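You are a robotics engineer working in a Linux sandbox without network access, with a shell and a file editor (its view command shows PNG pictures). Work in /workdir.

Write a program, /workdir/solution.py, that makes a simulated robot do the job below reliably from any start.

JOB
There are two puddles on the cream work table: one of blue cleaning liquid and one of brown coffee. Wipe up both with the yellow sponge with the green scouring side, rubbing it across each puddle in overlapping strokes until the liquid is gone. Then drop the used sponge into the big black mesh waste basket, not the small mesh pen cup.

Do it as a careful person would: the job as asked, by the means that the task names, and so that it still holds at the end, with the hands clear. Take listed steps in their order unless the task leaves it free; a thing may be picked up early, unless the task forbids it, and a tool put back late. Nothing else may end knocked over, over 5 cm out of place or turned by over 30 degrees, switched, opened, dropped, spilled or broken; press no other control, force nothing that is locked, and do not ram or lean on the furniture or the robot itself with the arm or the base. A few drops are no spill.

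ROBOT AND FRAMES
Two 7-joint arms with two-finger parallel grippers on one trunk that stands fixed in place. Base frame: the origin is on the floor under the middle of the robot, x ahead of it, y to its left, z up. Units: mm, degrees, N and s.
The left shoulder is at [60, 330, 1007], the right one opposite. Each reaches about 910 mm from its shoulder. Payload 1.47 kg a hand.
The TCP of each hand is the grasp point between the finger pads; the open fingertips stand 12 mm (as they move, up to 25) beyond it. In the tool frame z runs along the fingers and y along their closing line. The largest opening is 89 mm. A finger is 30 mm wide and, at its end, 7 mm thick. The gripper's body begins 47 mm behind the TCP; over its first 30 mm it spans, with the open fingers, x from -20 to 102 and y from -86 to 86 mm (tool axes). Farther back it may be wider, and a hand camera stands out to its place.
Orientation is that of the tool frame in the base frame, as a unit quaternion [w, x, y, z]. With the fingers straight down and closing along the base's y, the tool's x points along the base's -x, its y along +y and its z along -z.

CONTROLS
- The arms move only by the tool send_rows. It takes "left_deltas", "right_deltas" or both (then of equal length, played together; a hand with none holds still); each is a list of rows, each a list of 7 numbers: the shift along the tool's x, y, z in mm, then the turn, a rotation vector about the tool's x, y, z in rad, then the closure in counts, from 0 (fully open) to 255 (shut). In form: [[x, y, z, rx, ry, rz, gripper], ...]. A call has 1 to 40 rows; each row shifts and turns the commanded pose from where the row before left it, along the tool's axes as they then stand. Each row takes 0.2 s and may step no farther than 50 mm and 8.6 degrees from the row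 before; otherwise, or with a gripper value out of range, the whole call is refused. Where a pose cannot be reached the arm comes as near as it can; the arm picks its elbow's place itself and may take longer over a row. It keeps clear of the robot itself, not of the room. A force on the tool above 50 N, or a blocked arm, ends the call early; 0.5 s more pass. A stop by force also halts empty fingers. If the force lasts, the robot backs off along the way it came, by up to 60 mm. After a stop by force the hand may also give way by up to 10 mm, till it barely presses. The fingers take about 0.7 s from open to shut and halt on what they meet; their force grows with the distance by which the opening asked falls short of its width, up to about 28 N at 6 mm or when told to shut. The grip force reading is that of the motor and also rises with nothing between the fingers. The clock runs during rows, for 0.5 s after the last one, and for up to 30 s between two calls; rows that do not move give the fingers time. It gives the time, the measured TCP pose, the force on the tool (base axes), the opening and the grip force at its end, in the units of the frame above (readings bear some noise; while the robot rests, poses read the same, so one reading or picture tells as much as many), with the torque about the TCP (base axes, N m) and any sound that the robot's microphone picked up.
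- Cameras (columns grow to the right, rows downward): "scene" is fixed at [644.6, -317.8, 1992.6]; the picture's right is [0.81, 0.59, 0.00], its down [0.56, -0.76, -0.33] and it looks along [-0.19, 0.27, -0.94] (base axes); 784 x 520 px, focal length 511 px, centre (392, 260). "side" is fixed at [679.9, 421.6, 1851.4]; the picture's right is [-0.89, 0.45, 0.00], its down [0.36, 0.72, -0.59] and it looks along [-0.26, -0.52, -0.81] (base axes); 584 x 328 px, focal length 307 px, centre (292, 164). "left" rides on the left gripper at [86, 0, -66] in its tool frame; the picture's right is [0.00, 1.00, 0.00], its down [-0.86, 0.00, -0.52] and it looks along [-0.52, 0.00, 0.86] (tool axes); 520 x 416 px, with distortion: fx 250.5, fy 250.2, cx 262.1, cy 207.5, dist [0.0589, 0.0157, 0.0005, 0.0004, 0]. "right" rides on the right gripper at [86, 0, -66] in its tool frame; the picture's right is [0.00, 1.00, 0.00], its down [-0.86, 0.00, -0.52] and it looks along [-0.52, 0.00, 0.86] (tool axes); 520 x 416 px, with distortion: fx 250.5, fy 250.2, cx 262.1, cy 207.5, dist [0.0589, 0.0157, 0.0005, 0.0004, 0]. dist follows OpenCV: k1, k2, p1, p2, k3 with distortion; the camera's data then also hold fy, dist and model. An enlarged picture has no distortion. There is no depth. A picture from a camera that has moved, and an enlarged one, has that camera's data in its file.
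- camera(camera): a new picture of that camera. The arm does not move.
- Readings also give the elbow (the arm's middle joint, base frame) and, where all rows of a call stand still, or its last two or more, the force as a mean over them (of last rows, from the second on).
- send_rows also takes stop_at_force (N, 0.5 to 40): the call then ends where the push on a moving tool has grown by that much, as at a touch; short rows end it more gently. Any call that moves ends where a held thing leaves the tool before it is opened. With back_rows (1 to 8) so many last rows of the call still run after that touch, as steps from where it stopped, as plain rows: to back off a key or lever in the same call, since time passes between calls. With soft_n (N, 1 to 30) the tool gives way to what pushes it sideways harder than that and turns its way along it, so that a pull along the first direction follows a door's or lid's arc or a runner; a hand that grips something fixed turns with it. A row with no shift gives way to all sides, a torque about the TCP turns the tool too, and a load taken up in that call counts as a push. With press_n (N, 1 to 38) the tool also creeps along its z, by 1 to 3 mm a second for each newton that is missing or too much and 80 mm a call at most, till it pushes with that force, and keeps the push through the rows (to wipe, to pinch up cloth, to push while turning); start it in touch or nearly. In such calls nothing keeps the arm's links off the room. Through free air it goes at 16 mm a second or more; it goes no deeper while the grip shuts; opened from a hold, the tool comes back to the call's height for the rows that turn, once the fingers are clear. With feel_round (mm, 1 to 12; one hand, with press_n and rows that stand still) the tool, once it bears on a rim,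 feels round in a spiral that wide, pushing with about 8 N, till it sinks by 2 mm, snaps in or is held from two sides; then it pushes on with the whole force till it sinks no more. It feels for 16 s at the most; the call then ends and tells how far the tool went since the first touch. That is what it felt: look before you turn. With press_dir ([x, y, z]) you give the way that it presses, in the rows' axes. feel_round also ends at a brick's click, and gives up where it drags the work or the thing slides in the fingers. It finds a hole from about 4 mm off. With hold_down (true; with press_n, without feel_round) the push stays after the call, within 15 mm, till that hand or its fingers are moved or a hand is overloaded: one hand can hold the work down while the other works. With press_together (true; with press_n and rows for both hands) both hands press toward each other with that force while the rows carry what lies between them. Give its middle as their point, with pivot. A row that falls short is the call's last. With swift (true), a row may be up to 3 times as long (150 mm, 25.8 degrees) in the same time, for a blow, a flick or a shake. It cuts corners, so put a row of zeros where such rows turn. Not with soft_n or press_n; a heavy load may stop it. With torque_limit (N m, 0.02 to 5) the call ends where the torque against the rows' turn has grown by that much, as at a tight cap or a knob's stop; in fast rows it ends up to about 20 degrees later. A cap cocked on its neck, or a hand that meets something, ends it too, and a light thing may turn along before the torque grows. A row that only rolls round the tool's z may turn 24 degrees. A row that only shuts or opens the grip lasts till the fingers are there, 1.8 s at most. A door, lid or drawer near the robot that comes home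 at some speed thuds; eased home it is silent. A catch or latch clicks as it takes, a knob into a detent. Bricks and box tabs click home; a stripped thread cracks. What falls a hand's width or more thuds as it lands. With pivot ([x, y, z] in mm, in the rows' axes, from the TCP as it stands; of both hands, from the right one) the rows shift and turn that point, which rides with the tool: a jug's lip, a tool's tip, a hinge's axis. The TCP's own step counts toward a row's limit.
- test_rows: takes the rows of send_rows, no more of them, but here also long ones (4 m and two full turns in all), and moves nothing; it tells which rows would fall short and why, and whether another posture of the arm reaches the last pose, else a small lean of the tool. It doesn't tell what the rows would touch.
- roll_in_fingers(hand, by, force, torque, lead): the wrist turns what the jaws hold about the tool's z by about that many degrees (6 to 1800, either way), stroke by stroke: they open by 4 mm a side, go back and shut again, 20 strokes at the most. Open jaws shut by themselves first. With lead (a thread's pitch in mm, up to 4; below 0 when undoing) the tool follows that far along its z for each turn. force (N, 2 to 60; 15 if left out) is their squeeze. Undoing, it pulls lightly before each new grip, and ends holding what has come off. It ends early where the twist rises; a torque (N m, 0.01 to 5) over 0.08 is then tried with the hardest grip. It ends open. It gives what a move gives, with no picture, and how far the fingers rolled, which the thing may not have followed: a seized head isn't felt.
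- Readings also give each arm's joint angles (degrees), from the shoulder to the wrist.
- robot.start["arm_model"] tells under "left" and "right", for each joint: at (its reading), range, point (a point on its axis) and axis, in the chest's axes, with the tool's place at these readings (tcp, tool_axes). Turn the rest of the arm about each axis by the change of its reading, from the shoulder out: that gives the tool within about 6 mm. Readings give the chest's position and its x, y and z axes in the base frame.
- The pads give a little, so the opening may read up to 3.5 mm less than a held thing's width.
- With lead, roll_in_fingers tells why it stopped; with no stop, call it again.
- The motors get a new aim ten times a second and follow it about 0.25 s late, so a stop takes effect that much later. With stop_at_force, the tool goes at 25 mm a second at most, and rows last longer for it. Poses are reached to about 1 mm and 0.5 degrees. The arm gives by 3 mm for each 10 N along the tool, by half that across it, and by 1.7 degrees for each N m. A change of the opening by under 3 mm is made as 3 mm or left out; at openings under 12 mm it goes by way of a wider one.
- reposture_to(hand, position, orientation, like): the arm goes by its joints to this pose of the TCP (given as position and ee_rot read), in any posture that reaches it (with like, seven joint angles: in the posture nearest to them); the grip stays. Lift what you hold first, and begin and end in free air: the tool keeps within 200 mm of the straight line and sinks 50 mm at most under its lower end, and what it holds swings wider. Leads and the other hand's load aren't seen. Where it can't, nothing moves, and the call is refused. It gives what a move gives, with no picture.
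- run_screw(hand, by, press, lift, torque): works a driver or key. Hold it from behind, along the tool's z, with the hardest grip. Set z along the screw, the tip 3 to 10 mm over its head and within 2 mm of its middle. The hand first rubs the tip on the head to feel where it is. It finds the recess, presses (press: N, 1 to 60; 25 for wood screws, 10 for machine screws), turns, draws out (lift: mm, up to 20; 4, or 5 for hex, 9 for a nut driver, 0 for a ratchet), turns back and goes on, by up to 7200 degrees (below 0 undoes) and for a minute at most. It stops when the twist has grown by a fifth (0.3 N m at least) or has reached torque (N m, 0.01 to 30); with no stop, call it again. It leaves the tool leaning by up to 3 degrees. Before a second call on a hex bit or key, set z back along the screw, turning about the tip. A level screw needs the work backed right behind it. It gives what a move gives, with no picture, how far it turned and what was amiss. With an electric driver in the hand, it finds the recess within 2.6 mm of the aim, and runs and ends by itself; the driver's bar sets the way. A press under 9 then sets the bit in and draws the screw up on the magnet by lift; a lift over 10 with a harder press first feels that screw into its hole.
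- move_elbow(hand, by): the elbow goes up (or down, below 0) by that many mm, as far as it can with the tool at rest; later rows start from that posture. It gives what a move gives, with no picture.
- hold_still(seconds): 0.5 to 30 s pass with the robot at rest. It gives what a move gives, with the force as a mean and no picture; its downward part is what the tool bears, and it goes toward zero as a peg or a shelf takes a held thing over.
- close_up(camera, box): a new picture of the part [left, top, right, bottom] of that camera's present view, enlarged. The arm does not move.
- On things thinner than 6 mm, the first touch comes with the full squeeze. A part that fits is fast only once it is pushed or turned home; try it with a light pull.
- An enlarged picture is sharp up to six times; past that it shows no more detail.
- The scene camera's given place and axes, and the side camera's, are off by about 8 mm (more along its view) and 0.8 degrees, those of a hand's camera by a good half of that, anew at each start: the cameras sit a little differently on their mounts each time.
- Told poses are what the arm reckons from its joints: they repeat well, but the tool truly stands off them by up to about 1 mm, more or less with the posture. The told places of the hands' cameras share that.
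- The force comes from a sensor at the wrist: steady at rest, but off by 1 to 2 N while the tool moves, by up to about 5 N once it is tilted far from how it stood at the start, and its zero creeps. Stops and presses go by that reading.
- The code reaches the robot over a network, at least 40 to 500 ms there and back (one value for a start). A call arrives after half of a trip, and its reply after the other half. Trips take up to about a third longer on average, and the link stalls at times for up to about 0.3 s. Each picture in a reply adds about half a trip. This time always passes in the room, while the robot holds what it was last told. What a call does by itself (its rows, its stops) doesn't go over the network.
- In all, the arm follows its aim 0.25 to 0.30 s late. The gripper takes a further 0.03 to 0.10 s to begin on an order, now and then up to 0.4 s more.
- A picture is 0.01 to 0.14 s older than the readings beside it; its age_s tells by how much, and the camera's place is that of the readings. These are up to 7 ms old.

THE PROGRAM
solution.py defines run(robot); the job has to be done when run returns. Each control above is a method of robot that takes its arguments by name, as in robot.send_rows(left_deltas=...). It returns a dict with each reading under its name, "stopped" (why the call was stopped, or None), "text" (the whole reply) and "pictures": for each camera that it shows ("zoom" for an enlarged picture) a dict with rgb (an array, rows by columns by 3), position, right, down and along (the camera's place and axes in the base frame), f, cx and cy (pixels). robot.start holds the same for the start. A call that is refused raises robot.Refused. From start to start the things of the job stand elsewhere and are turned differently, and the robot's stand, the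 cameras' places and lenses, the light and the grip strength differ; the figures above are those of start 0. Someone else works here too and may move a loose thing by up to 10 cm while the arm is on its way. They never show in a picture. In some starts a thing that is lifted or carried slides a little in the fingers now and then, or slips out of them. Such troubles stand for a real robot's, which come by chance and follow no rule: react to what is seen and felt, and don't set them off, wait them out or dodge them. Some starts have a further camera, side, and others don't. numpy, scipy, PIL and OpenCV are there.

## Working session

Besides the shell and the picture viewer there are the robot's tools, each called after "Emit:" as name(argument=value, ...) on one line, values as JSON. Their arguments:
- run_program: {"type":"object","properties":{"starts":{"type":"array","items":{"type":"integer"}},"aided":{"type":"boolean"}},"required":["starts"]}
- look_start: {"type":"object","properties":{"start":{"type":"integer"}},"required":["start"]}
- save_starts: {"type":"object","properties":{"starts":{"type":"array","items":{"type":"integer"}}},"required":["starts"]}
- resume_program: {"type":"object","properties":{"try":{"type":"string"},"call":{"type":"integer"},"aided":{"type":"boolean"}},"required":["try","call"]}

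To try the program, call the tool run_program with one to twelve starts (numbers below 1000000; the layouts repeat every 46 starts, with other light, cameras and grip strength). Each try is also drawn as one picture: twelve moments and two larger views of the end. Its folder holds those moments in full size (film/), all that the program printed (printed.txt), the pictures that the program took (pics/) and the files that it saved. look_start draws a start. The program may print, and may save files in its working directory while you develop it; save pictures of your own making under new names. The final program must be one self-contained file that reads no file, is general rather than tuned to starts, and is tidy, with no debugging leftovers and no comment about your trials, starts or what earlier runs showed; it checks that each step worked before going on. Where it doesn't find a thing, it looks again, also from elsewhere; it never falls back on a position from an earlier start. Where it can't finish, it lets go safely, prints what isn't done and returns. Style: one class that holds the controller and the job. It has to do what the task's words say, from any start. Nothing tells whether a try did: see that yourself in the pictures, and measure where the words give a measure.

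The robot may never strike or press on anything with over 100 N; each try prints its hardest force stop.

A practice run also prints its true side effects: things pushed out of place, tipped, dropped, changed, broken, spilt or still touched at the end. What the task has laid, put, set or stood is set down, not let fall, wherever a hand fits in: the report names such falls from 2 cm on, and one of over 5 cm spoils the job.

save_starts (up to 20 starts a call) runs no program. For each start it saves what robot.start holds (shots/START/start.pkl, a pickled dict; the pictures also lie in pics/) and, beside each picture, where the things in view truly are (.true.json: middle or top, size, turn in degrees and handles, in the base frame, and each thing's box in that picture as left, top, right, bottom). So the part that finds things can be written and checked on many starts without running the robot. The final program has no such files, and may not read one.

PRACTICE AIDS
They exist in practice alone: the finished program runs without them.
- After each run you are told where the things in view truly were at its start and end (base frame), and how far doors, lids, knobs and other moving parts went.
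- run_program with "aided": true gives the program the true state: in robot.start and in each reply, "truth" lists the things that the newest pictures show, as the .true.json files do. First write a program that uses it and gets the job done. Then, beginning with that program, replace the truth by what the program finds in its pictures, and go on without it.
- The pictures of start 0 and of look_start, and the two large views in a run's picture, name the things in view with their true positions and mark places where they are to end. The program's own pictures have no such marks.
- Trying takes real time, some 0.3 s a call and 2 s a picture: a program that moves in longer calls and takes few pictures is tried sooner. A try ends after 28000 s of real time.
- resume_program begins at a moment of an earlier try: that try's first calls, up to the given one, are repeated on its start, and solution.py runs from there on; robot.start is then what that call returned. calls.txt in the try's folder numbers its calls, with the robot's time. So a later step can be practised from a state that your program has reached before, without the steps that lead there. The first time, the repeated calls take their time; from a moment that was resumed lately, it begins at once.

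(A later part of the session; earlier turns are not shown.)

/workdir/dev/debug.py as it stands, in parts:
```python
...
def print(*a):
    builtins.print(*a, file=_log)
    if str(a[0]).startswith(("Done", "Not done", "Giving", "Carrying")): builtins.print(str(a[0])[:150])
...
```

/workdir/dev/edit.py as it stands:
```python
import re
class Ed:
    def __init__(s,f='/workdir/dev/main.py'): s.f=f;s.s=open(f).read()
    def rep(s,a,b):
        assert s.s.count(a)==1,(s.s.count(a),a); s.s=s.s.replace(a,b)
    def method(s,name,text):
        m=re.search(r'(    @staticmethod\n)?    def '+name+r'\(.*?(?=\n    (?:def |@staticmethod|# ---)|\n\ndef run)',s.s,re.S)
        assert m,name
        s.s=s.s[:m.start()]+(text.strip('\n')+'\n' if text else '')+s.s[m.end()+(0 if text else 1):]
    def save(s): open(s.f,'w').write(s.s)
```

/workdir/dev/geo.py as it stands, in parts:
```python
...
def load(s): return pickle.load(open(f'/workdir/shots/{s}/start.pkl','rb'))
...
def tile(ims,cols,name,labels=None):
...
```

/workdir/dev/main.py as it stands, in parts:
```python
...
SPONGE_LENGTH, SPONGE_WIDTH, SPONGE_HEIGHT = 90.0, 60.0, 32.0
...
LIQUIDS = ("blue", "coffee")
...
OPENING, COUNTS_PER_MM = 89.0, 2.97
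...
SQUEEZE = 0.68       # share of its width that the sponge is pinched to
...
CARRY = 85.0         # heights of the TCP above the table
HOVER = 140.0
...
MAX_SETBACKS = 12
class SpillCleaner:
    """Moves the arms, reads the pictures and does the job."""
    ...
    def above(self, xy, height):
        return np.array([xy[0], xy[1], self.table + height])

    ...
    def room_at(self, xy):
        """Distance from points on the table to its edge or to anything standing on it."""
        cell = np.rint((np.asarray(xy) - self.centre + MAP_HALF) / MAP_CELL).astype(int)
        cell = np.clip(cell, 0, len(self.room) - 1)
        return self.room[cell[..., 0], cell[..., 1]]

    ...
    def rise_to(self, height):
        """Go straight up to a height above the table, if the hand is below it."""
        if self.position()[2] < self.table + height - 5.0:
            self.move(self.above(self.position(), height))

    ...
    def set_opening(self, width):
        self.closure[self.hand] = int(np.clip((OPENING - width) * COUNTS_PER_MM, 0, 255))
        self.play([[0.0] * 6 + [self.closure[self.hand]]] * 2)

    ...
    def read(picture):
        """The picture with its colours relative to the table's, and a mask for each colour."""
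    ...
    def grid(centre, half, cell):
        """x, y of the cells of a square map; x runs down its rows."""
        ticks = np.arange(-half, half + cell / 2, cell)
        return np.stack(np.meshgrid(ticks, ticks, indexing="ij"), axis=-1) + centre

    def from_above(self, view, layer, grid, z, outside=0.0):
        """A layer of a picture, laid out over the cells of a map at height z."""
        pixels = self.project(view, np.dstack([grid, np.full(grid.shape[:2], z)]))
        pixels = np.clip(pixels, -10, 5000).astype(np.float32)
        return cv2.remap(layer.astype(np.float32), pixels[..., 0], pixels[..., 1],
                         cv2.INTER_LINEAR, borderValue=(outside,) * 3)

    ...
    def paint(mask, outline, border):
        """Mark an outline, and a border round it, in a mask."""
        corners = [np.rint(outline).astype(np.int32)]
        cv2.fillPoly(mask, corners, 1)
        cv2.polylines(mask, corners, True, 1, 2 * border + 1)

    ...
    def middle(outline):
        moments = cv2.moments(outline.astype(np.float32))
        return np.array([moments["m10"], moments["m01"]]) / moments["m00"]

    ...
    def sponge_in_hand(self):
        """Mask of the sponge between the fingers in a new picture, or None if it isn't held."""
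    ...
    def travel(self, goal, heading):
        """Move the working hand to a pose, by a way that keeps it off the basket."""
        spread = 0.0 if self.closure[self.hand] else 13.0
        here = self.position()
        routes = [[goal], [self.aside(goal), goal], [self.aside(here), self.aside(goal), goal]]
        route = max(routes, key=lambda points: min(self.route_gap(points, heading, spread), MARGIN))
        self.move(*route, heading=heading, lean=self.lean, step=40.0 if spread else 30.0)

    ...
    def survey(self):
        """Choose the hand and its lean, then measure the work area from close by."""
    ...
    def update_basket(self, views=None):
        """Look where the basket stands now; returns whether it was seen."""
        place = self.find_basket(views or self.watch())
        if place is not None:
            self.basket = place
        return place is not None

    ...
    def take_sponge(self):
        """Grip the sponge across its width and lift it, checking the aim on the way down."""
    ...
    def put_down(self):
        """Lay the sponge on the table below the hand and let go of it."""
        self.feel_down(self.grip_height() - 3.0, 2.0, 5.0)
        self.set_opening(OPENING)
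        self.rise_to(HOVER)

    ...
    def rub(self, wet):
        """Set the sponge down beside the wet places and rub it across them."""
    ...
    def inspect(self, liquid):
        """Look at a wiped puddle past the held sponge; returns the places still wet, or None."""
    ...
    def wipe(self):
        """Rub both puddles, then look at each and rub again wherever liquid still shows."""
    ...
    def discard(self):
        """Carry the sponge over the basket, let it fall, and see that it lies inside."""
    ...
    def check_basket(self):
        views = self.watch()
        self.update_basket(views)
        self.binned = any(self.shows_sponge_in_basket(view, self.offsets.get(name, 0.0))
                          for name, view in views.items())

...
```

```bash
cd /workdir && cat > dev/e10.py <<'EOF'
import sys; sys.path.insert(0,'/workdir/dev')
from edit import Ed
e=Ed()
e.rep('''        usable = self.from_above(view, hand, grid, self.table, outside=1.0) == 0
        usable &= self.room_at(grid) > 10.0
''','''        hidden = self.from_above(view, hand, grid, self.table, outside=1.0)
        usable = (cv2.dilate(hidden, np.ones((9, 9))) == 0) & (self.room_at(grid) > 10.0)
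''')
e.rep('''        self.update_basket(watching)
        return views[-1]
''','''        self.update_basket(watching)
''')
e.rep('''        self.grip_view = None      # the freshly gripped sponge in the hand's picture
''','''        self.taken_at = None       # x, y and heading of the hand where it last took the sponge
        self.grip_view = None      # the freshly gripped sponge in the hand's picture
''')
e.rep('''                self.set_opening(SQUEEZE * min(sponge[2], SPONGE_WIDTH))
''','''                self.taken_at = xy, heading
                self.set_opening(SQUEEZE * min(sponge[2], SPONGE_WIDTH))
''')
e.method('work','''
    def work(self):
        """Carry the job on from where it stands."""
        self.rise_to(CARRY)
        if self.sponge_in_hand() is None:
            if len(self.clean) == len(LIQUIDS):
                self.check_basket()
                if self.binned:
                    return
            self.take_sponge()
        self.wipe()
        self.discard()
''')
e.method('run','''
    def let_go(self):
        """Lay a sponge that is still held back where it was taken, and lift the hand clear."""
        if self.closure[self.hand]:
            xy, heading = self.taken_at
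            self.rise_to(CARRY)
            self.travel(self.above(xy, CARRY), heading)
            self.put_down()
        elif self.table is not None:
            self.rise_to(HOVER)

    def run(self):
        """Do the job, leave the hands empty and clear, and tell what is left undone."""
        troubles = (RuntimeError, InterruptedError, self.robot.Refused)
        try:
            self.survey()
            for _ in range(MAX_SETBACKS):
                try:
                    self.work()
                except InterruptedError as setback:
                    print(f"Carrying on after a setback: {setback}")
                if self.binned:
                    break
        except troubles as error:
            print(f"Giving up: {error}")
        try:
            self.let_go()
        except troubles as error:
            print(f"Letting go where the hand stands: {error}")
            self.set_opening(OPENING)
        undone = [f"wiping up the {name} puddle" for name in LIQUIDS if not self.clean.get(name)]
        undone += [] if self.binned else ["dropping the sponge into the basket"]
        print("Not done: " + ", ".join(undone) if undone else "Done.")
''')
e.method('finish','')
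e.save()
EOF
python dev/e10.py && tail -50 dev/main.py && cat dev/main.py dev/debug.py > solution.py && python -c "import ast;ast.parse(open('solution.py').read())"; ls runs
```

```text
    # ------------------------------------------------------------------ the job

    def work(self):
        """Carry the job on from where it stands."""
        self.rise_to(CARRY)
        if self.sponge_in_hand() is None:
            if len(self.clean) == len(LIQUIDS):
                self.check_basket()
                if self.binned:
                    return
            self.take_sponge()
        self.wipe()
        self.discard()

    def let_go(self):
        """Lay a sponge that is still held back where it was taken, and lift the hand clear."""
        if self.closure[self.hand]:
            xy, heading = self.taken_at
            self.rise_to(CARRY)
            self.travel(self.above(xy, CARRY), heading)
            self.put_down()
        elif self.table is not None:
            self.rise_to(HOVER)

    def run(self):
        """Do the job, leave the hands empty and clear, and tell what is left undone."""
        troubles = (RuntimeError, InterruptedError, self.robot.Refused)
        try:
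            self.survey()
            for _ in range(MAX_SETBACKS):
                try:
                    self.work()
                except InterruptedError as setback:
                    print(f"Carrying on after a setback: {setback}")
                if self.binned:
                    break
        except troubles as error:
            print(f"Giving up: {error}")
        try:
            self.let_go()
        except troubles as error:
            print(f"Letting go where the hand stands: {error}")
            self.set_opening(OPENING)
        undone = [f"wiping up the {name} puddle" for name in LIQUIDS if not self.clean.get(name)]
        undone += [] if self.binned else ["dropping the sponge into the basket"]
        print("Not done: " + ", ".join(undone) if undone else "Done.")


def run(robot):
    SpillCleaner(robot).run()
002_start1
003_start1
004_start12
004_start6
```

Emit:
run_program(starts=[0,7,10,16])

```text
start 0: the program ran to its end; ended at 121 s after 60 calls; force stops 0; side effects: none; picture: runs/005_start0/film.png
truly, at the start (base frame, mm): sponge middle [443.0, 40.0, 863.0]; waste paper basket middle [537.0, -224.0, 992.0], turned -88.0 degrees
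truly, at the end (base frame, mm): sponge middle [537.0, -252.0, 867.0]; waste paper basket middle [536.0, -224.0, 992.0], turned -88.0 degrees; red fine liner middle [707.0, -65.0, 917.0], turned -90.0 degrees; blue fine liner middle [707.0, -93.0, 917.0], turned -90.0 degrees; top right small parts cabinet drawer middle [935.0, 354.0, 1095.0], slid to 0.0 (shut 0.0, open 125.0); second right small parts cabinet drawer middle [935.0, 354.0, 1022.0], slid to 0.0 (shut 0.0, open 125.0); hex key middle [669.0, 365.0, 849.0], turned -88.0 degrees
truly, parts that move: top right small parts cabinet drawer slides from 0 (shut) to 125 (open) mm: 0 at the start, 0 to 0 on the way, 0 at the end; second right small parts cabinet drawer slides from 0 (shut) to 125 (open) mm: 0 at the start, 0 to 0 on the way, 0 at the end; top third small parts cabinet drawer slides from 0 (shut) to 125 (open) mm: 0 at the start, 0 to 0 on the way, 0 at the end; third right small parts cabinet drawer slides from 0 (shut) to 125 (open) mm: 0 at the start, 0 to 0 on the way, 0 at the end; second third small parts cabinet drawer slides from 0 (shut) to 125 (open) mm: 0 at the start, 0 to 0 on the way, 0 at the end; plot key slides from 0 (shut) to 3 (open) mm: -0 at the start, -0 to -0 on the way, -0 at the end; ink pad lid turns from 0 (shut) to 170 (open) degrees: -0 at the start, -0 to -0 on the way, -0 at the end; stop key slides from 0 (shut) to 3 (open) mm: -0 at the start, -0 to -0 on the way, -0 at the end
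Done.

start 7: the program ran to its end; ended at 98 s after 60 calls; force stops 0; side effects: none; picture: runs/005_start7/film.png
truly, at the start (base frame, mm): sponge middle [545.0, 155.0, 863.0]; waste paper basket middle [543.0, -236.0, 992.0], turned 0.0 degrees
truly, at the end (base frame, mm): sponge middle [563.0, -262.0, 867.0]; waste paper basket middle [543.0, -236.0, 992.0], turned 0.0 degrees; red fine liner middle [707.0, -65.0, 917.0], turned -90.0 degrees; blue fine liner middle [707.0, -93.0, 917.0], turned -90.0 degrees; hex key middle [669.0, 365.0, 849.0], turned -88.0 degrees
truly, parts that move: second right small parts cabinet drawer slides from 0 (shut) to 125 (open) mm: 0 at the start, 0 to 0 on the way, 0 at the end; ink pad lid turns from 0 (shut) to 170 (open) degrees: -0 at the start, -0 to -0 on the way, -0 at the end; third right small parts cabinet drawer slides from 0 (shut) to 125 (open) mm: 0 at the start, 0 to 0 on the way, 0 at the end; bottom right small parts cabinet drawer slides from 0 (shut) to 125 (open) mm: 0 at the start, 0 to 0 on the way, 0 at the end; plot key slides from 0 (shut) to 3 (open) mm: -0 at the start, -0 to -0 on the way, -0 at the end; stop key slides from 0 (shut) to 3 (open) mm: -0 at the start, -0 to -0 on the way, -0 at the end; pen key slides from 0 (shut) to 3 (open) mm: -0 at the start, -0 to -0 on the way, -0 at the end; park key slides from 0 (shut) to 3 (open) mm: -0 at the start, -0 to -0 on the way, -0 at the end
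Done.

start 10: the program ran to its end; ended at 100 s after 60 calls; force stops 0; side effects: none; picture: runs/005_start10/film.png
truly, at the start (base frame, mm): sponge middle [646.0, 276.0, 863.0]; waste paper basket middle [640.0, -250.0, 992.0], turned -90.0 degrees
truly, at the end (base frame, mm): sponge middle [672.0, -256.0, 867.0]; waste paper basket middle [640.0, -250.0, 992.0], turned -90.0 degrees; red fine liner middle [807.0, -65.0, 917.0], turned -90.0 degrees; blue fine liner middle [807.0, -93.0, 917.0], turned -90.0 degrees; nut middle [992.0, 334.0, 1082.0], turned -50.0 degrees; top right small parts cabinet drawer middle [1035.0, 354.0, 1095.0], slid to 0.0 (shut 0.0, open 125.0); pen stand middle [805.0, -135.0, 879.0], turned -90.0 degrees; second right small parts cabinet drawer middle [1035.0, 354.0, 1022.0], slid to 0.0 (shut 0.0, open 125.0); hex key middle [769.0, 365.0, 849.0], turned -88.0 degrees
truly, parts that move: top right small parts cabinet drawer slides from 0 (shut) to 125 (open) mm: 0 at the start, 0 to 0 on the way, 0 at the end; second right small parts cabinet drawer slides from 0 (shut) to 125 (open) mm: 0 at the start, 0 to 0 on the way, 0 at the end; top third small parts cabinet drawer slides from 0 (shut) to 125 (open) mm: 0 at the start, 0 to 0 on the way, 0 at the end; third right small parts cabinet drawer slides from 0 (shut) to 125 (open) mm: 0 at the start, 0 to 0 on the way, 0 at the end; bottom right small parts cabinet drawer slides from 0 (shut) to 125 (open) mm: 0 at the start, 0 to 0 on the way, 0 at the end; third third small parts cabinet drawer slides from 0 (shut) to 125 (open) mm: 0 at the start, 0 to 0 on the way, 0 at the end; bottom third small parts cabinet drawer slides from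 0 (shut) to 125 (open) mm: 0 at the start, 0 to 0 on the way, 0 at the end; ink pad lid turns from 0 (shut) to 170 (open) degrees: -0 at the start, -0 to -0 on the way, -0 at the end
Done.

start 16: the program ran to its end; ended at 98 s after 60 calls; force stops 0; side effects: none; picture: runs/005_start16/film.png
truly, at the start (base frame, mm): sponge middle [471.0, 398.0, 863.0]; waste paper basket middle [540.0, -200.0, 992.0], turned -90.0 degrees
truly, at the end (base frame, mm): sponge middle [568.0, -226.0, 867.0]; waste paper basket middle [540.0, -200.0, 992.0], turned -90.0 degrees; red fine liner middle [707.0, -15.0, 917.0], turned -90.0 degrees; blue fine liner middle [707.0, -43.0, 917.0], turned -90.0 degrees; top right small parts cabinet drawer middle [935.0, 404.0, 1095.0], slid to 0.0 (shut 0.0, open 125.0); hex key middle [669.0, 415.0, 849.0], turned -88.0 degrees
truly, parts that move: top right small parts cabinet drawer slides from 0 (shut) to 125 (open) mm: 0 at the start, 0 to 0 on the way, 0 at the end; second right small parts cabinet drawer slides from 0 (shut) to 125 (open) mm: 0 at the start, 0 to 0 on the way, 0 at the end; top third small parts cabinet drawer slides from 0 (shut) to 125 (open) mm: 0 at the start, 0 to 0 on the way, 0 at the end; plot key slides from 0 (shut) to 3 (open) mm: -0 at the start, -0 to -0 on the way, -0 at the end; stop key slides from 0 (shut) to 3 (open) mm: -0 at the start, -0 to -0 on the way, -0 at the end; ink pad lid turns from 0 (shut) to 170 (open) degrees: -0 at the start, -0 to -0 on the way, -0 at the end; pen key slides from 0 (shut) to 3 (open) mm: -0 at the start, -0 to -0 on the way, -0 at the end; third right small parts cabinet drawer slides from 0 (shut) to 125 (open) mm: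 0 at the start, 0 to 0 on the way, 0 at the end
Done.
```

View /workdir/runs/005_start0/film.png

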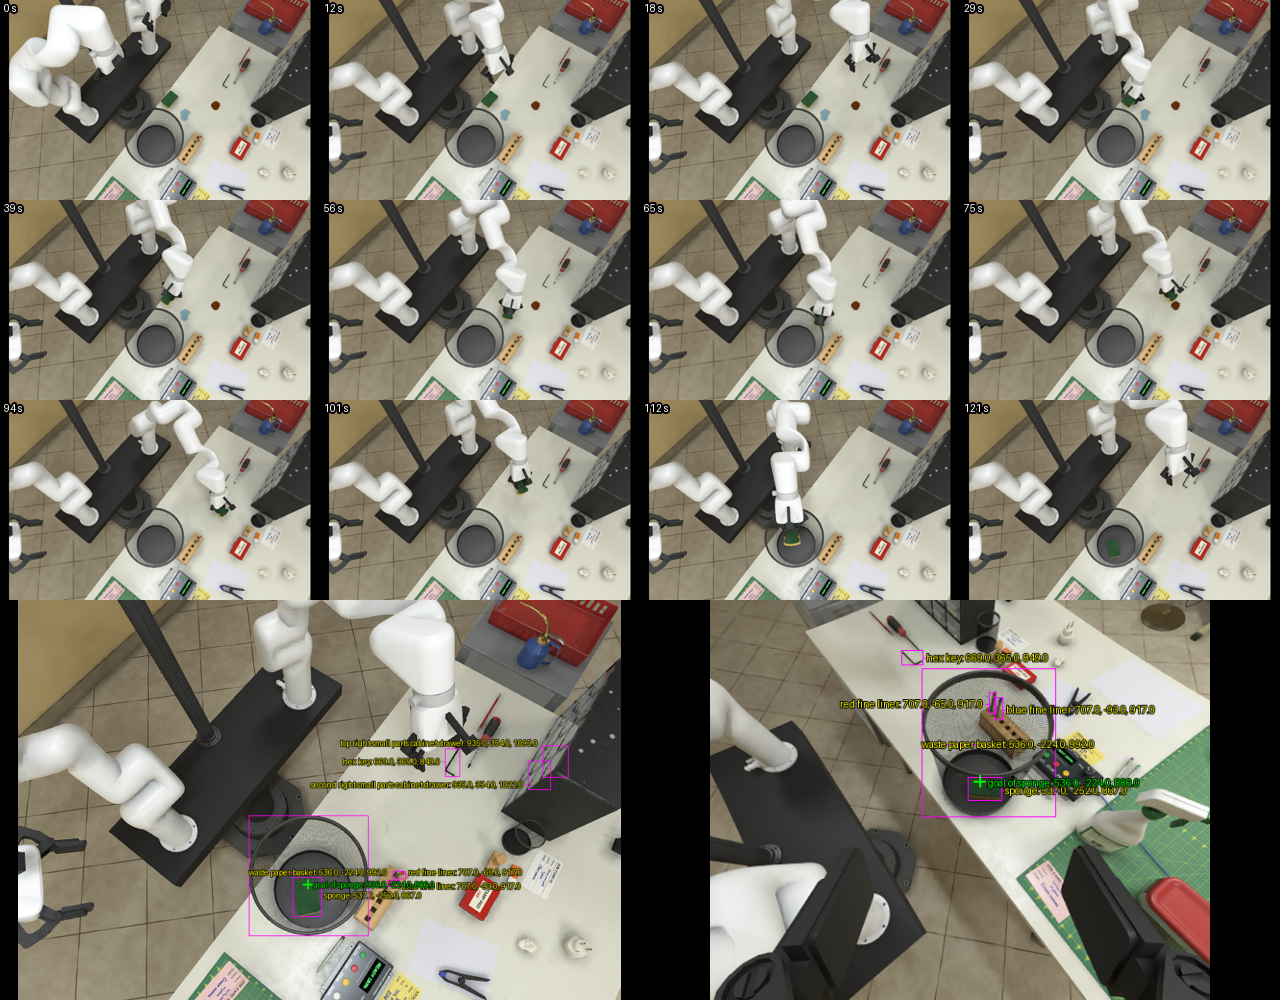

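```bash
cd /workdir; cat runs/005_start0/log.txt | cut -c1-220; cat dev/pics.py; ls runs/005_start0/ runs/005_start0/pics runs/005_start0/film
```

```text
   0.0 find_table -> 836.0
   0.0 find_basket -> [ 535.8 -228.8]
  15.0 find_table -> 853.0
  15.0 find_basket -> [ 533.  -232.7]
survey left lean 25.0 table 853.0 [array([569.1,  14.1]), array([688.9, 172.9])] basket [ 533.  -232.7] {'scene': array([-16.4,  -3.5]), 'right': array([  0.5, -14.5]), 'side': array([ 1.6, -5.1])}
  17.9 set_opening(89.0) -> None | p[593.6, 226.8, 1175.9] F[-0.7, 0.0, 0.3] w88.8 g0.1 q[14, -5, -5, 97, 5, 64, -13]
  17.9 find_basket -> [ 533.  -232.8]
  17.9 find_sponge -> ([459.5  36.2], 85.1, 61.1)
  23.7 travel([443.4  36.7 993. ], -94.9) -> None | p[442.7, 37.1, 992.6] F[-0.1, -0.1, 0.3] w88.8 g0.0 q[30, -6, -1, 124, 28, 55, -81]
  23.7 find_sponge -> ([438.2  37.4], 85.5, 63.0)
  23.7 aim_error([438.2  37.4], 85.5) -> (3.9, 4.6, 0.5)
  29.1 feel_down(34.6, 4.0, 5.0) -> False | p[438.6, 41.8, 887.1] F[0.4, -0.1, 0.4] w88.8 g0.1 q[30, 2, 0, 133, 36, 40, -91]
  33.0 feel_down(-2.8, 3.0, 2.0) -> True | p[438.8, 40.5, 864.2] F[0.5, -0.4, 0.8] w88.8 g0.0 q[30, 5, 1, 134, 39, 36, -94]
  34.1 find_sponge -> ([438.   38.8], 85.3, 68.2)
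  34.1 aim_error([438.   38.8], 85.3) -> (1.3, 0.3, 0.2)
  36.6 set_opening(40.8) -> None | p[439.4, 41.4, 884.4] F[-0.2, 0.8, 5.1] w40.0 g9.3 q[30, 2, 0, 133, 37, 39, -92]
  37.9 take_sponge() -> None | p[438.4, 41.4, 928.9] F[0.2, -0.2, 0.2] w40.5 g5.9 q[29, -2, 0, 130, 32, 46, -86]
  37.9 find_basket -> [ 534.4 -231.4]
   plan heading -68 bearing -32 n 90 clear 22 basket 22
  43.0 travel([535.4  94.7 932. ], -67.8) -> None | p[536.0, 93.5, 931.6] F[-0.2, -0.7, -0.3] w40.5 g6.6 q[25, 4, -4, 125, 31, 38, -69]
   in hand: area 26242 iou 0.963 g 6.6
  43.0 grip_is_sound() -> True
  47.4 feel_down(31.6, 2.0, 4.0) -> True | p[535.2, 95.3, 888.9] F[-0.2, -0.2, 1.7] w40.8 g7.3 q[25, 8, -2, 127, 36, 32, -74]
   pressed [544.7, 73.0, 882.8] [0.5, -3.1, 6.0] gap 8.2
  69.8 rub(<(23, 2)>) -> None | p[543.3, 74.9, 927.8] F[-0.4, -0.5, 0.3] w40.5 g6.6 q[18, 7, 6, 122, 29, 37, -66]
  69.8 find_basket -> [ 534.2 -231.5]
   plan heading -14 bearing -14 n 63 clear 34 basket 221
  75.0 travel([614.  192.6 932. ], -13.8) -> None | p[614.0, 192.3, 932.4] F[-0.8, -0.2, 0.4] w40.5 g6.5 q[20, 7, -6, 124, 1, 24, 0]
   in hand: area 25857 iou 0.947 g 6.5
  75.0 grip_is_sound() -> True
  79.2 feel_down(31.6, 2.0, 4.0) -> True | p[614.1, 192.7, 889.4] F[-1.4, -0.3, 1.6] w40.8 g6.8 q[20, 12, -6, 126, 2, 17, -2]
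   pressed [715.3, 167.8, 882.4] [-3.9, 0.1, 6.4] gap 7.8
  95.3 rub(<(21, 2)>) -> None | p[715.5, 167.7, 928.7] F[-0.8, -0.4, 0.6] w40.5 g6.9 q[16, 26, -3, 98, 3, 31, -2]
  97.7 travel([ 548.2  208.  1002. ], -14.0) -> None | p[547.1, 207.2, 1001.4] F[-0.3, -0.7, 0.2] w40.5 g6.1 q[18, -11, -4, 132, -2, 34, 2]
  97.7 find_residue -> []
 100.1 travel([ 550.1  173.  1002. ], -31.8) -> None | p[550.9, 172.4, 1002.6] F[-0.6, -0.4, 0.1] w40.5 g6.6 q[23, -8, -7, 129, 10, 36, -22]
 100.1 find_residue -> []
 100.1 find_basket -> [ 534.4 -231.4]
 100.1 drop_pose() -> ([ 524.7 -220.  1227. ], -49.8, 40)
 105.0 travel([619.6 133.7 987. ], -19.3) -> None | p[619.8, 133.6, 987.5] F[-0.7, -0.6, 0.2] w40.5 g6.8 q[24, 7, -5, 115, 1, 34, -1]
   in hand: area 24275 iou 0.887 g 6.8
 105.0 grip_is_sound() -> True
 111.7 find_basket -> [ 534.2 -231.3]
   SOUND ['heard: thud']
 116.0 set_opening(89.0) -> None | p[524.1, -219.5, 1228.1] F[-0.7, -0.3, 0.7] w88.8 g0.0 q[45, 25, 8, 58, -5, 57, 2]
 117.9 shows_sponge_in_basket({..}) -> True
 121.2 discard() -> None | p[619.7, 133.7, 1228.5] F[-1.0, -0.1, 0.6] w88.8 g0.0 q[24, 8, -5, 73, 1, 74, -1]
Done.
import sys,glob,cv2,os
from geo import tile
run=sys.argv[1];pats=sys.argv[3:]
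fs=sorted(sum([glob.glob(f'/workdir/runs/{run}*/pics/{p}.png') for p in pats],[]))
tile([cv2.imread(f)[:,:,::-1] for f in fs],int(sys.argv[2]),'/workdir/view/a.png',[os.path.basename(f)[:-4] for f in fs])
print(len(fs))
runs/005_start0/:
calls.txt
film
film.png
log.txt
pics
printed.txt
res1.pkl
res2.pkl
room.png
solution.py

runs/005_start0/film:
00_0s.png
01_12s.png
02_18s.png
03_29s.png
04_39s.png
05_56s.png
06_65s.png
07_75s.png
08_94s.png
09_101s.png
10_112s.png
11_121s.png

runs/005_start0/pics:
000_left.json
000_left.png
000_right.json
000_right.png
000_scene.json
000_scene.png
000_side.json
000_side.png
003_right.json
003_right.png
006_left.json
006_left.png
008_left.json
008_left.png
011_scene.json
011_scene.png
012_right.json
012_right.png
013_side.json
013_side.png
016_left.json
016_left.png
024_left.json
024_left.png
027_left.json
027_left.png
028_scene.json
028_scene.png
029_right.json
029_right.png
030_side.json
030_side.png
032_left.json
032_left.png
042_scene.json
042_scene.png
043_right.json
043_right.png
044_side.json
044_side.png
046_left.json
046_left.png
056_left.json
056_left.png
059_left.json
059_left.png
060_scene.json
060_scene.png
061_right.json
061_right.png
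062_side.json
062_side.png
064_left.json
064_left.png
068_scene.json
068_scene.png
069_right.json
069_right.png
070_side.json
070_side.png
073_left.json
073_left.png
```

```bash
cd /workdir && for s in 7 10 16; do echo == $s; grep -E "survey|plan|pressed|iou|residue|aim_error|STOP|SOUND|shows" runs/005_start$s/log.txt | cut -c1-200; done
cat > dev/insp.py <<'EOF'
import sys,glob,pickle,os,cv2,numpy as np
sys.path.insert(0,'/workdir/dev')
from geo import tile
from main import SpillCleaner as S
ims=[];names=[]
for pat in sys.argv[1:]:
  for f in sorted(glob.glob('/workdir/runs/'+pat+'/res*.pkl')):
    pic,outline,table,centre,room=pickle.load(open(f,'rb'))
    s=S.__new__(S); mid=S.middle(outline)
    g=S.grid(mid,130.0,1.0)
    im=s.from_above(pic,pic['rgb'],g,table).astype(np.uint8).copy()
    pts=np.rint(np.fliplr(outline-g[0,0])).astype(np.int32)
    for p in pts: cv2.circle(im,tuple(int(v) for v in p),1,(255,0,255),-1)
    ims.append(im[::-1,::-1].copy());names.append(f.split('/')[-2][4:]+' '+os.path.basename(f)[:-4])
tile(ims,6,'/workdir/view/a.png',names)
print(len(ims))
EOF
cd dev && python insp.py '005_*'
```

```text
== 7
survey left lean 25.0 table 835.0 [array([566.1,  22.1]), array([688.1, 178.4])] basket [ 537. -236.] {'scene': array([8.5, 3.9]), 'right': array([-17.4,  -7.5]), 'side': array([  6., -12.])}
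  17.6 aim_error([543.  156.8], 175.1) -> (0.1, 0.4, 0.3)
  24.2 aim_error([548.6 156.2], 175.1) -> (6.3, 0.3, 0.1)
   plan heading -71 bearing -31 n 90 clear 30 basket 35
   in hand: area 17380 iou 0.955 g 7.4
   pressed [544.3, 81.2, 882.8] [0.9, -3.2, 6.0] gap 8.7
   plan heading -13 bearing -13 n 63 clear 37 basket 234
   in hand: area 16543 iou 0.939 g 6.9
   pressed [715.6, 172.3, 883.1] [-3.2, 1.2, 5.8] gap 9.0
  79.8 find_residue -> []
  81.5 find_residue -> []
   in hand: area 16466 iou 0.926 g 6.5
   SOUND ['heard: thud, thud']
  95.0 shows_sponge_in_basket({..}) -> True
== 10
survey left lean 35.0 table 841.0 [array([674.2,  15.9]), array([792.9, 177.3])] basket [ 638.7 -251.6] {'scene': array([-12.5,  20.4]), 'right': array([11.2, -1.7]), 'side': array([-11.9,  -4.4])}
  18.1 aim_error([645.3 275.6], 119.3) -> (9.1, 1.4, 0.8)
  25.2 aim_error([646.2 275.9], 119.1) -> (0.8, 2.2, 0.1)
   plan heading -39 bearing -27 n 94 clear 29 basket 73
   in hand: area 21956 iou 0.981 g 5.4
   pressed [704.5, -4.4, 879.8] [-3.0, 2.4, 5.3] gap 5.4
   plan heading -12 bearing -12 n 63 clear 35 basket 249
   in hand: area 21946 iou 0.970 g 5.7
   pressed [819.8, 172.4, 879.9] [-4.2, 0.3, 5.6] gap 5.5
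  80.9 find_residue -> []
  82.4 find_residue -> []
   in hand: area 21010 iou 0.932 g 5.7
   SOUND ['heard: thud']
  97.2 shows_sponge_in_basket({..}) -> True
== 16
survey left lean 25.0 table 832.0 [array([566.3,  71.8]), array([687.7, 230.1])] basket [ 538.  -210.2] {'scene': array([  9.5, -15.8]), 'right': array([  0.7, -14.1]), 'side': array([ 4.5, 16. ])}
  18.4 aim_error([467.5 395.8], 58.2) -> (2.9, 4.3, 1.7)
  24.4 aim_error([470.6 401.8], 58.6) -> (5.9, 0.6, 0.4)
   plan heading 17 bearing -27 n 99 clear 32 basket 40
   in hand: area 17936 iou 0.971 g 7.2
   pressed [591.9, 77.2, 884.3] [-3.0, -0.5, 5.7] gap 9.1
   plan heading -9 bearing -9 n 70 clear 39 basket 235
   in hand: area 17983 iou 0.968 g 7.1
   pressed [634.3, 239.0, 884.3] [3.3, 0.0, 5.9] gap 9.1
  81.6 find_residue -> []
  83.1 find_residue -> []
   in hand: area 17593 iou 0.954 g 6.6
   SOUND ['heard: thud']
  95.7 shows_sponge_in_basket({..}) -> True
8
```

View /workdir/view/a.png

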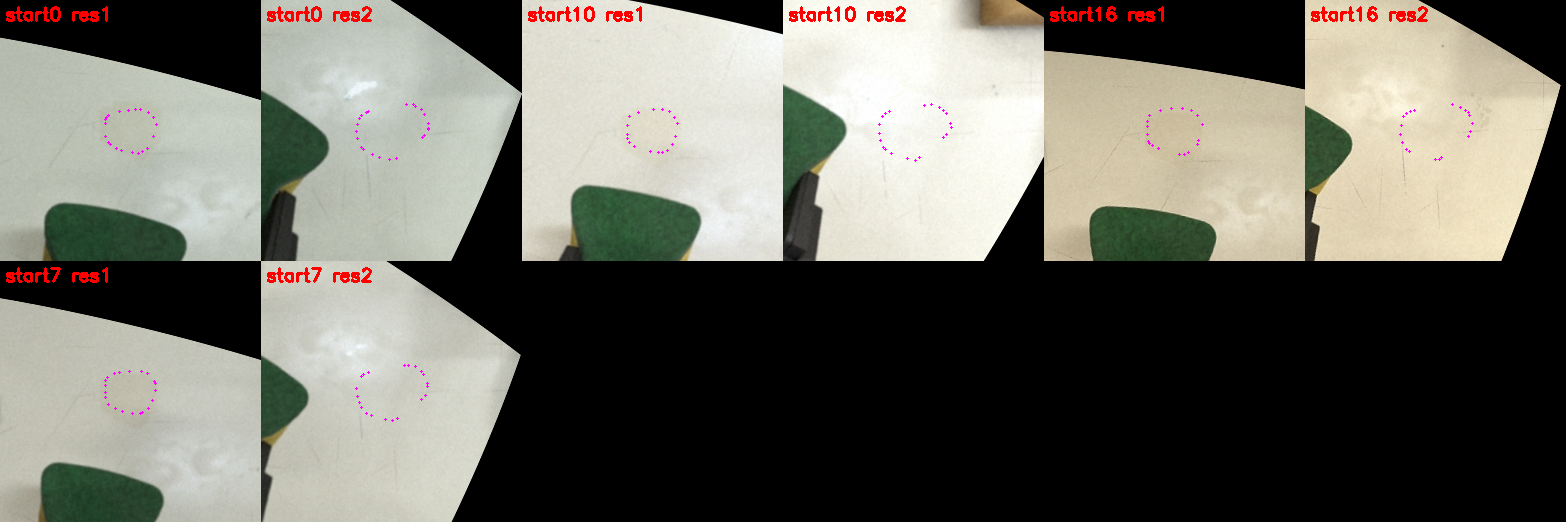

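```bash
cd /workdir/dev && cat > insp.py <<'EOF'
import sys,glob,pickle,os,cv2,numpy as np
sys.path.insert(0,'/workdir/dev')
from geo import tile
from main import SpillCleaner as S
ims=[];names=[]
for pat in sys.argv[1:]:
  for f in sorted(glob.glob('/workdir/runs/'+pat+'/res*.pkl')):
    pic,outline,table,centre,room=pickle.load(open(f,'rb'))
    s=S.__new__(S); mid=S.middle(outline)
    g=S.grid(mid,110.0,1.0)
    im=s.from_above(pic,pic['rgb'],g,table)
    b=cv2.GaussianBlur(im,(0,0),2.0)+1
    l=np.log(b); ch=l-l.mean(2,keepdims=True)
    ref=np.median(ch[80:140,80:140].reshape(-1,3),axis=0)
    en=np.clip(150+(ch-ref)*2500,0,255).astype(np.uint8); en[im.sum(2)<30]=0
    im=im.astype(np.uint8).copy()
    pts=np.rint(np.fliplr(outline-g[0,0])).astype(np.int32)
    for p in pts:
        for q in (im,en): cv2.circle(q,tuple(int(v) for v in p),1,(255,0,255),-1)
    ims.append(np.vstack([im[::-1,::-1],en[::-1,::-1]]).copy());names.append(f.split('/')[-2][9:]+' '+os.path.basename(f)[:-4])
tile(ims,8,'/workdir/view/a.png',names)
print(len(ims))
EOF
python insp.py '005_*'
```

```text
8
```

View /workdir/view/a.png

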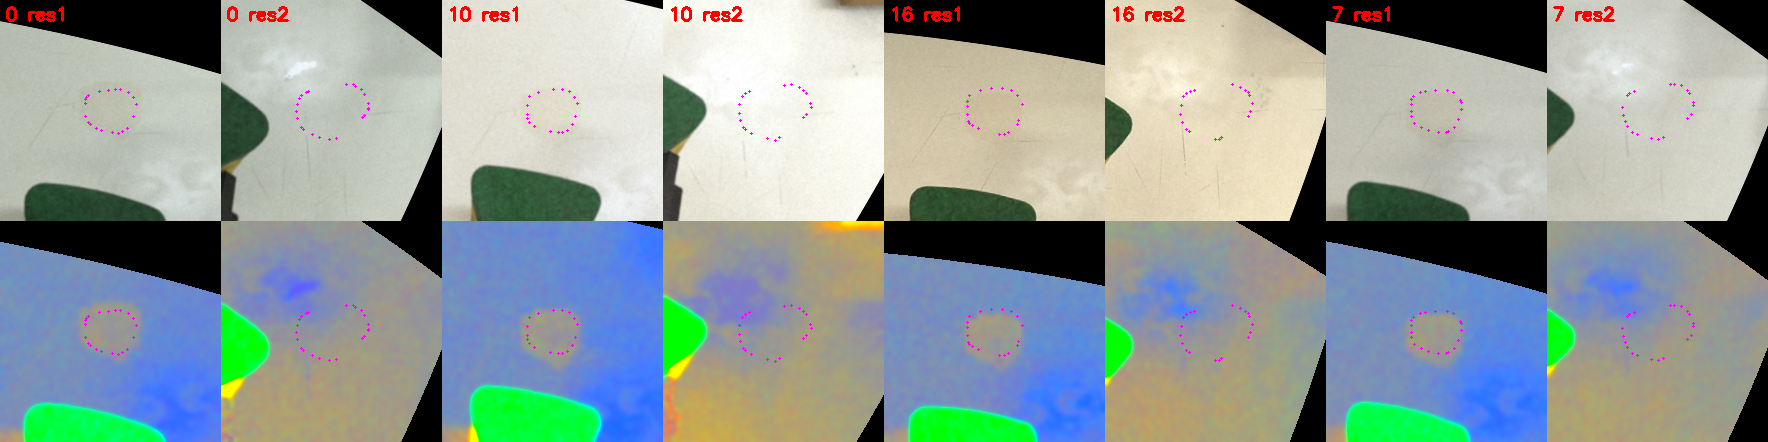

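```bash
cd /workdir && sed -n 40,64p runs/005_start0/calls.txt | cut -c1-160
python - <<'EOF'
import pickle,numpy as np
pic,outline,table,centre,room=pickle.load(open('/workdir/runs/005_start0/res1.pkl','rb'))
print(np.round(outline,1).tolist(),table,centre)
EOF
```

```text
40 88.2 s send_rows
41 93.9 s send_rows
42 95.3 s send_rows
43 97.7 s send_rows
44 98.1 s camera
45 100.1 s send_rows
46 100.5 s camera
47 101.2 s camera
48 101.9 s camera
49 102.6 s camera
50 105.0 s send_rows
51 105.4 s camera
52 108.2 s send_rows
53 111.7 s send_rows
54 112.2 s camera
55 112.9 s camera
56 113.5 s camera
57 116.0 s send_rows
58 117.9 s send_rows
59 118.3 s camera
60 121.2 s send_rows
[[706.7, 154.4], [702.0, 149.9], [694.5, 146.6], [683.1, 150.1], [670.7, 155.7], [667.6, 160.5], [665.9, 164.7], [666.6, 171.2], [669.0, 182.1], [670.6, 186.5], [674.6, 193.1], [677.0, 195.3], [682.7, 197.7], [695.7, 198.3], [700.2, 197.8], [701.6, 197.2], [703.8, 194.4], [707.9, 184.1], [709.4, 175.0], [710.0, 168.0], [709.8, 163.1]] 846.9850326294497 [645.42971801 103.19855403]
```

```bash
cd /workdir && python - <<'EOF'
s=open('dev/main.py').read()
s=s[:s.index('def run(robot):')]
s+='''
import pickle
def run(robot):
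    class R:
        def __getattr__(self,n): return getattr(robot,n)
    st=dict(robot.start)
    import pickle
    base=pickle.load(open('/workdir/shots/0/start.pkl','rb'))
    st.setdefault('arm_model',base['arm_model']); st.setdefault('chest position',base['chest position'])
    r=R(); r.start=st
    c=SpillCleaner(r)
    c.state=robot.hold_still(seconds=0.5)
    pic,outline,table,centre,room=pickle.load(open('/workdir/runs/005_start0/res1.pkl','rb'))
    c.table,c.centre,c.room=table,centre,room.astype(np.float32)
    c.basket=np.array([536.,-224.]); c.closure['left']=int((89-40.8)*2.97); c.puddles['coffee']=outline
    c.update_basket=lambda *a: True
    c.grip_is_sound=lambda : True
    n=[0]
    def fr(view,o):
        n[0]+=1
        pickle.dump(({k: v for k, v in view.items() if k not in ("colour", "masks")}, o, c.table, c.centre, c.room.astype(np.float16)), open(f"res{n[0]}.pkl", "wb"))
        return []
    c.find_residue=fr
    c.inspect('coffee')
    for k in range(2):
        c.state=robot.hold_still(seconds=30)
        c.inspect('coffee')
    for k in range(2):
        c.rub(outline)
        c.inspect('coffee')
'''
open('solution.py','w').write(s)
EOF
```

```text
(no output)
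```

Emit:
resume_program(try="005_start0", call=43)

```text
start 0: the program ran to its end; ended at 216 s after 25 calls; force stops 0; side effects: sponge is still touched; picture: runs/006_start0/film.png
truly, at the start (base frame, mm): sponge middle [443.0, 40.0, 863.0]; waste paper basket middle [537.0, -224.0, 992.0], turned -88.0 degrees
truly, at the end (base frame, mm): sponge middle [552.0, 206.0, 977.0]; waste paper basket middle [537.0, -224.0, 992.0], turned -88.0 degrees; hex key middle [669.0, 365.0, 849.0], turned -88.0 degrees; red fine liner middle [707.0, -65.0, 917.0], turned -90.0 degrees; cross screwdriver middle [705.0, 470.0, 862.0], turned -87.0 degrees; blue fine liner middle [707.0, -93.0, 917.0], turned -90.0 degrees; rubber stamp middle [915.0, 145.0, 886.0], turned -87.0 degrees; pen stand middle [705.0, -135.0, 879.0], turned -90.0 degrees; pen pot middle [940.0, 240.0, 896.0], turned -90.0 degrees; second right small parts cabinet drawer middle [935.0, 354.0, 1022.0], slid to 0.0 (shut 0.0, open 125.0); third right small parts cabinet drawer middle [935.0, 354.0, 949.0], slid to 0.0 (shut 0.0, open 125.0); top right small parts cabinet drawer middle [935.0, 354.0, 1095.0], slid to 0.0 (shut 0.0, open 125.0); bottom right small parts cabinet drawer middle [935.0, 354.0, 876.0], slid to 0.0 (shut 0.0, open 125.0); pencil middle [668.0, 590.0, 851.0], turned -88.0 degrees; ink pad lid middle [928.0, 35.0, 868.0], turned to -0.0 degrees (shut 0.0, open 170.0); ink pad middle [931.0, 35.0, 855.0], turned -90.0 degrees
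truly, parts that move: top right small parts cabinet drawer slides from 0 (shut) to 125 (open) mm: 0 at the start, 0 to 0 on the way, 0 at the end; second right small parts cabinet drawer slides from 0 (shut) to 125 (open) mm: 0 at the start, 0 to 0 on the way, 0 at the end; top third small parts cabinet drawer slides from 0 (shut) to 125 (open) mm: 0 at the start, 0 to 0 on the way, 0 at the end; plot key slides from 0 (shut) to 3 (open) mm: -0 at the start, -0 to -0 on the way, -0 at the end; ink pad lid turns from 0 (shut) to 170 (open) degrees: -0 at the start, -0 to -0 on the way, -0 at the end; stop key slides from 0 (shut) to 3 (open) mm: -0 at the start, -0 to -0 on the way, -0 at the end; pen key slides from 0 (shut) to 3 (open) mm: -0 at the start, -0 to -0 on the way, -0 at the end; park key slides from 0 (shut) to 3 (open) mm: -0 at the start, -0 to -0 on the way, -0 at the end
```

```bash
cd /workdir/dev && python insp.py '006_*'; cat > film.py <<'EOF'
import sys,glob,pickle,os,cv2,numpy as np
sys.path.insert(0,'/workdir/dev')
from main import SpillCleaner as S
for pat in sys.argv[1:]:
  for f in sorted(glob.glob('/workdir/runs/'+pat+'/res*.pkl')):
    pic,outline,table,centre,room=pickle.load(open(f,'rb'))
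    s=S.__new__(S); mid=S.middle(outline)
    g=S.grid(mid,110.0,1.0)
    im=s.from_above(pic,pic['rgb'],g,table)
    m=np.zeros(g.shape[:2],np.uint8); S.paint(m,np.fliplr(outline-g[0,0]),0)
    ring=(cv2.dilate(m,np.ones((45,45)))>cv2.dilate(m,np.ones((21,21))))&(im.min(2)>100)
    a=im[cv2.erode(m,np.ones((7,7)))>0].mean(0); b=im[ring].mean(0)
    print(f[14:],np.round(a/b,3),'b/r %.3f'%(a[2]/b[2]/(a[0]/b[0])))
EOF
python film.py '005_*' '006_*'
```

```text
5
005_start0/res1.pkl [0.992 0.98  0.955] b/r 0.962
005_start0/res2.pkl [0.981 0.982 0.979] b/r 0.998
005_start10/res1.pkl [0.996 0.984 0.956] b/r 0.959
005_start10/res2.pkl [1.003 1.005 1.009] b/r 1.007
005_start16/res1.pkl [0.997 0.985 0.96 ] b/r 0.962
005_start16/res2.pkl [0.997 0.996 0.998] b/r 1.001
005_start7/res1.pkl [0.997 0.983 0.955] b/r 0.957
005_start7/res2.pkl [0.989 0.988 0.986] b/r 0.997
006_start0/res1.pkl [1.001 0.993 0.973] b/r 0.972
006_start0/res2.pkl [1.019 1.018 1.017] b/r 0.998
006_start0/res3.pkl [1.018 1.018 1.016] b/r 0.997
006_start0/res4.pkl [1.018 1.017 1.016] b/r 0.998
006_start0/res5.pkl [1.018 1.018 1.016] b/r 0.999
```

View /workdir/view/a.png

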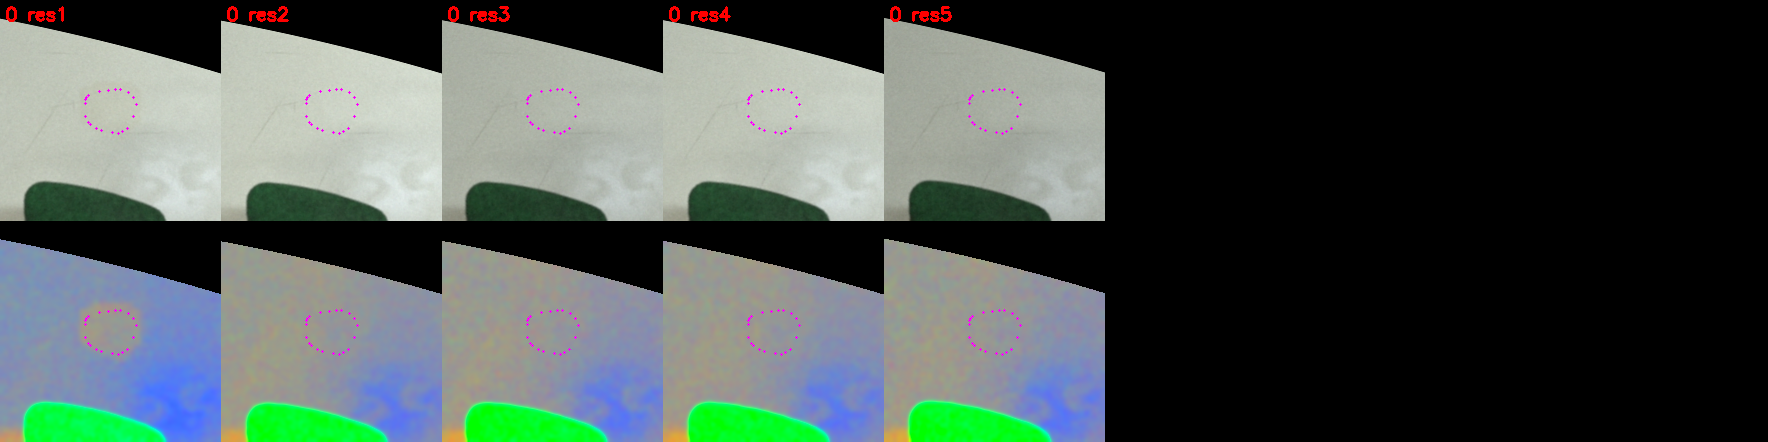

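```bash
cd /workdir && cat dev/main.py dev/debug.py > solution.py
```

```text
(no output)
```

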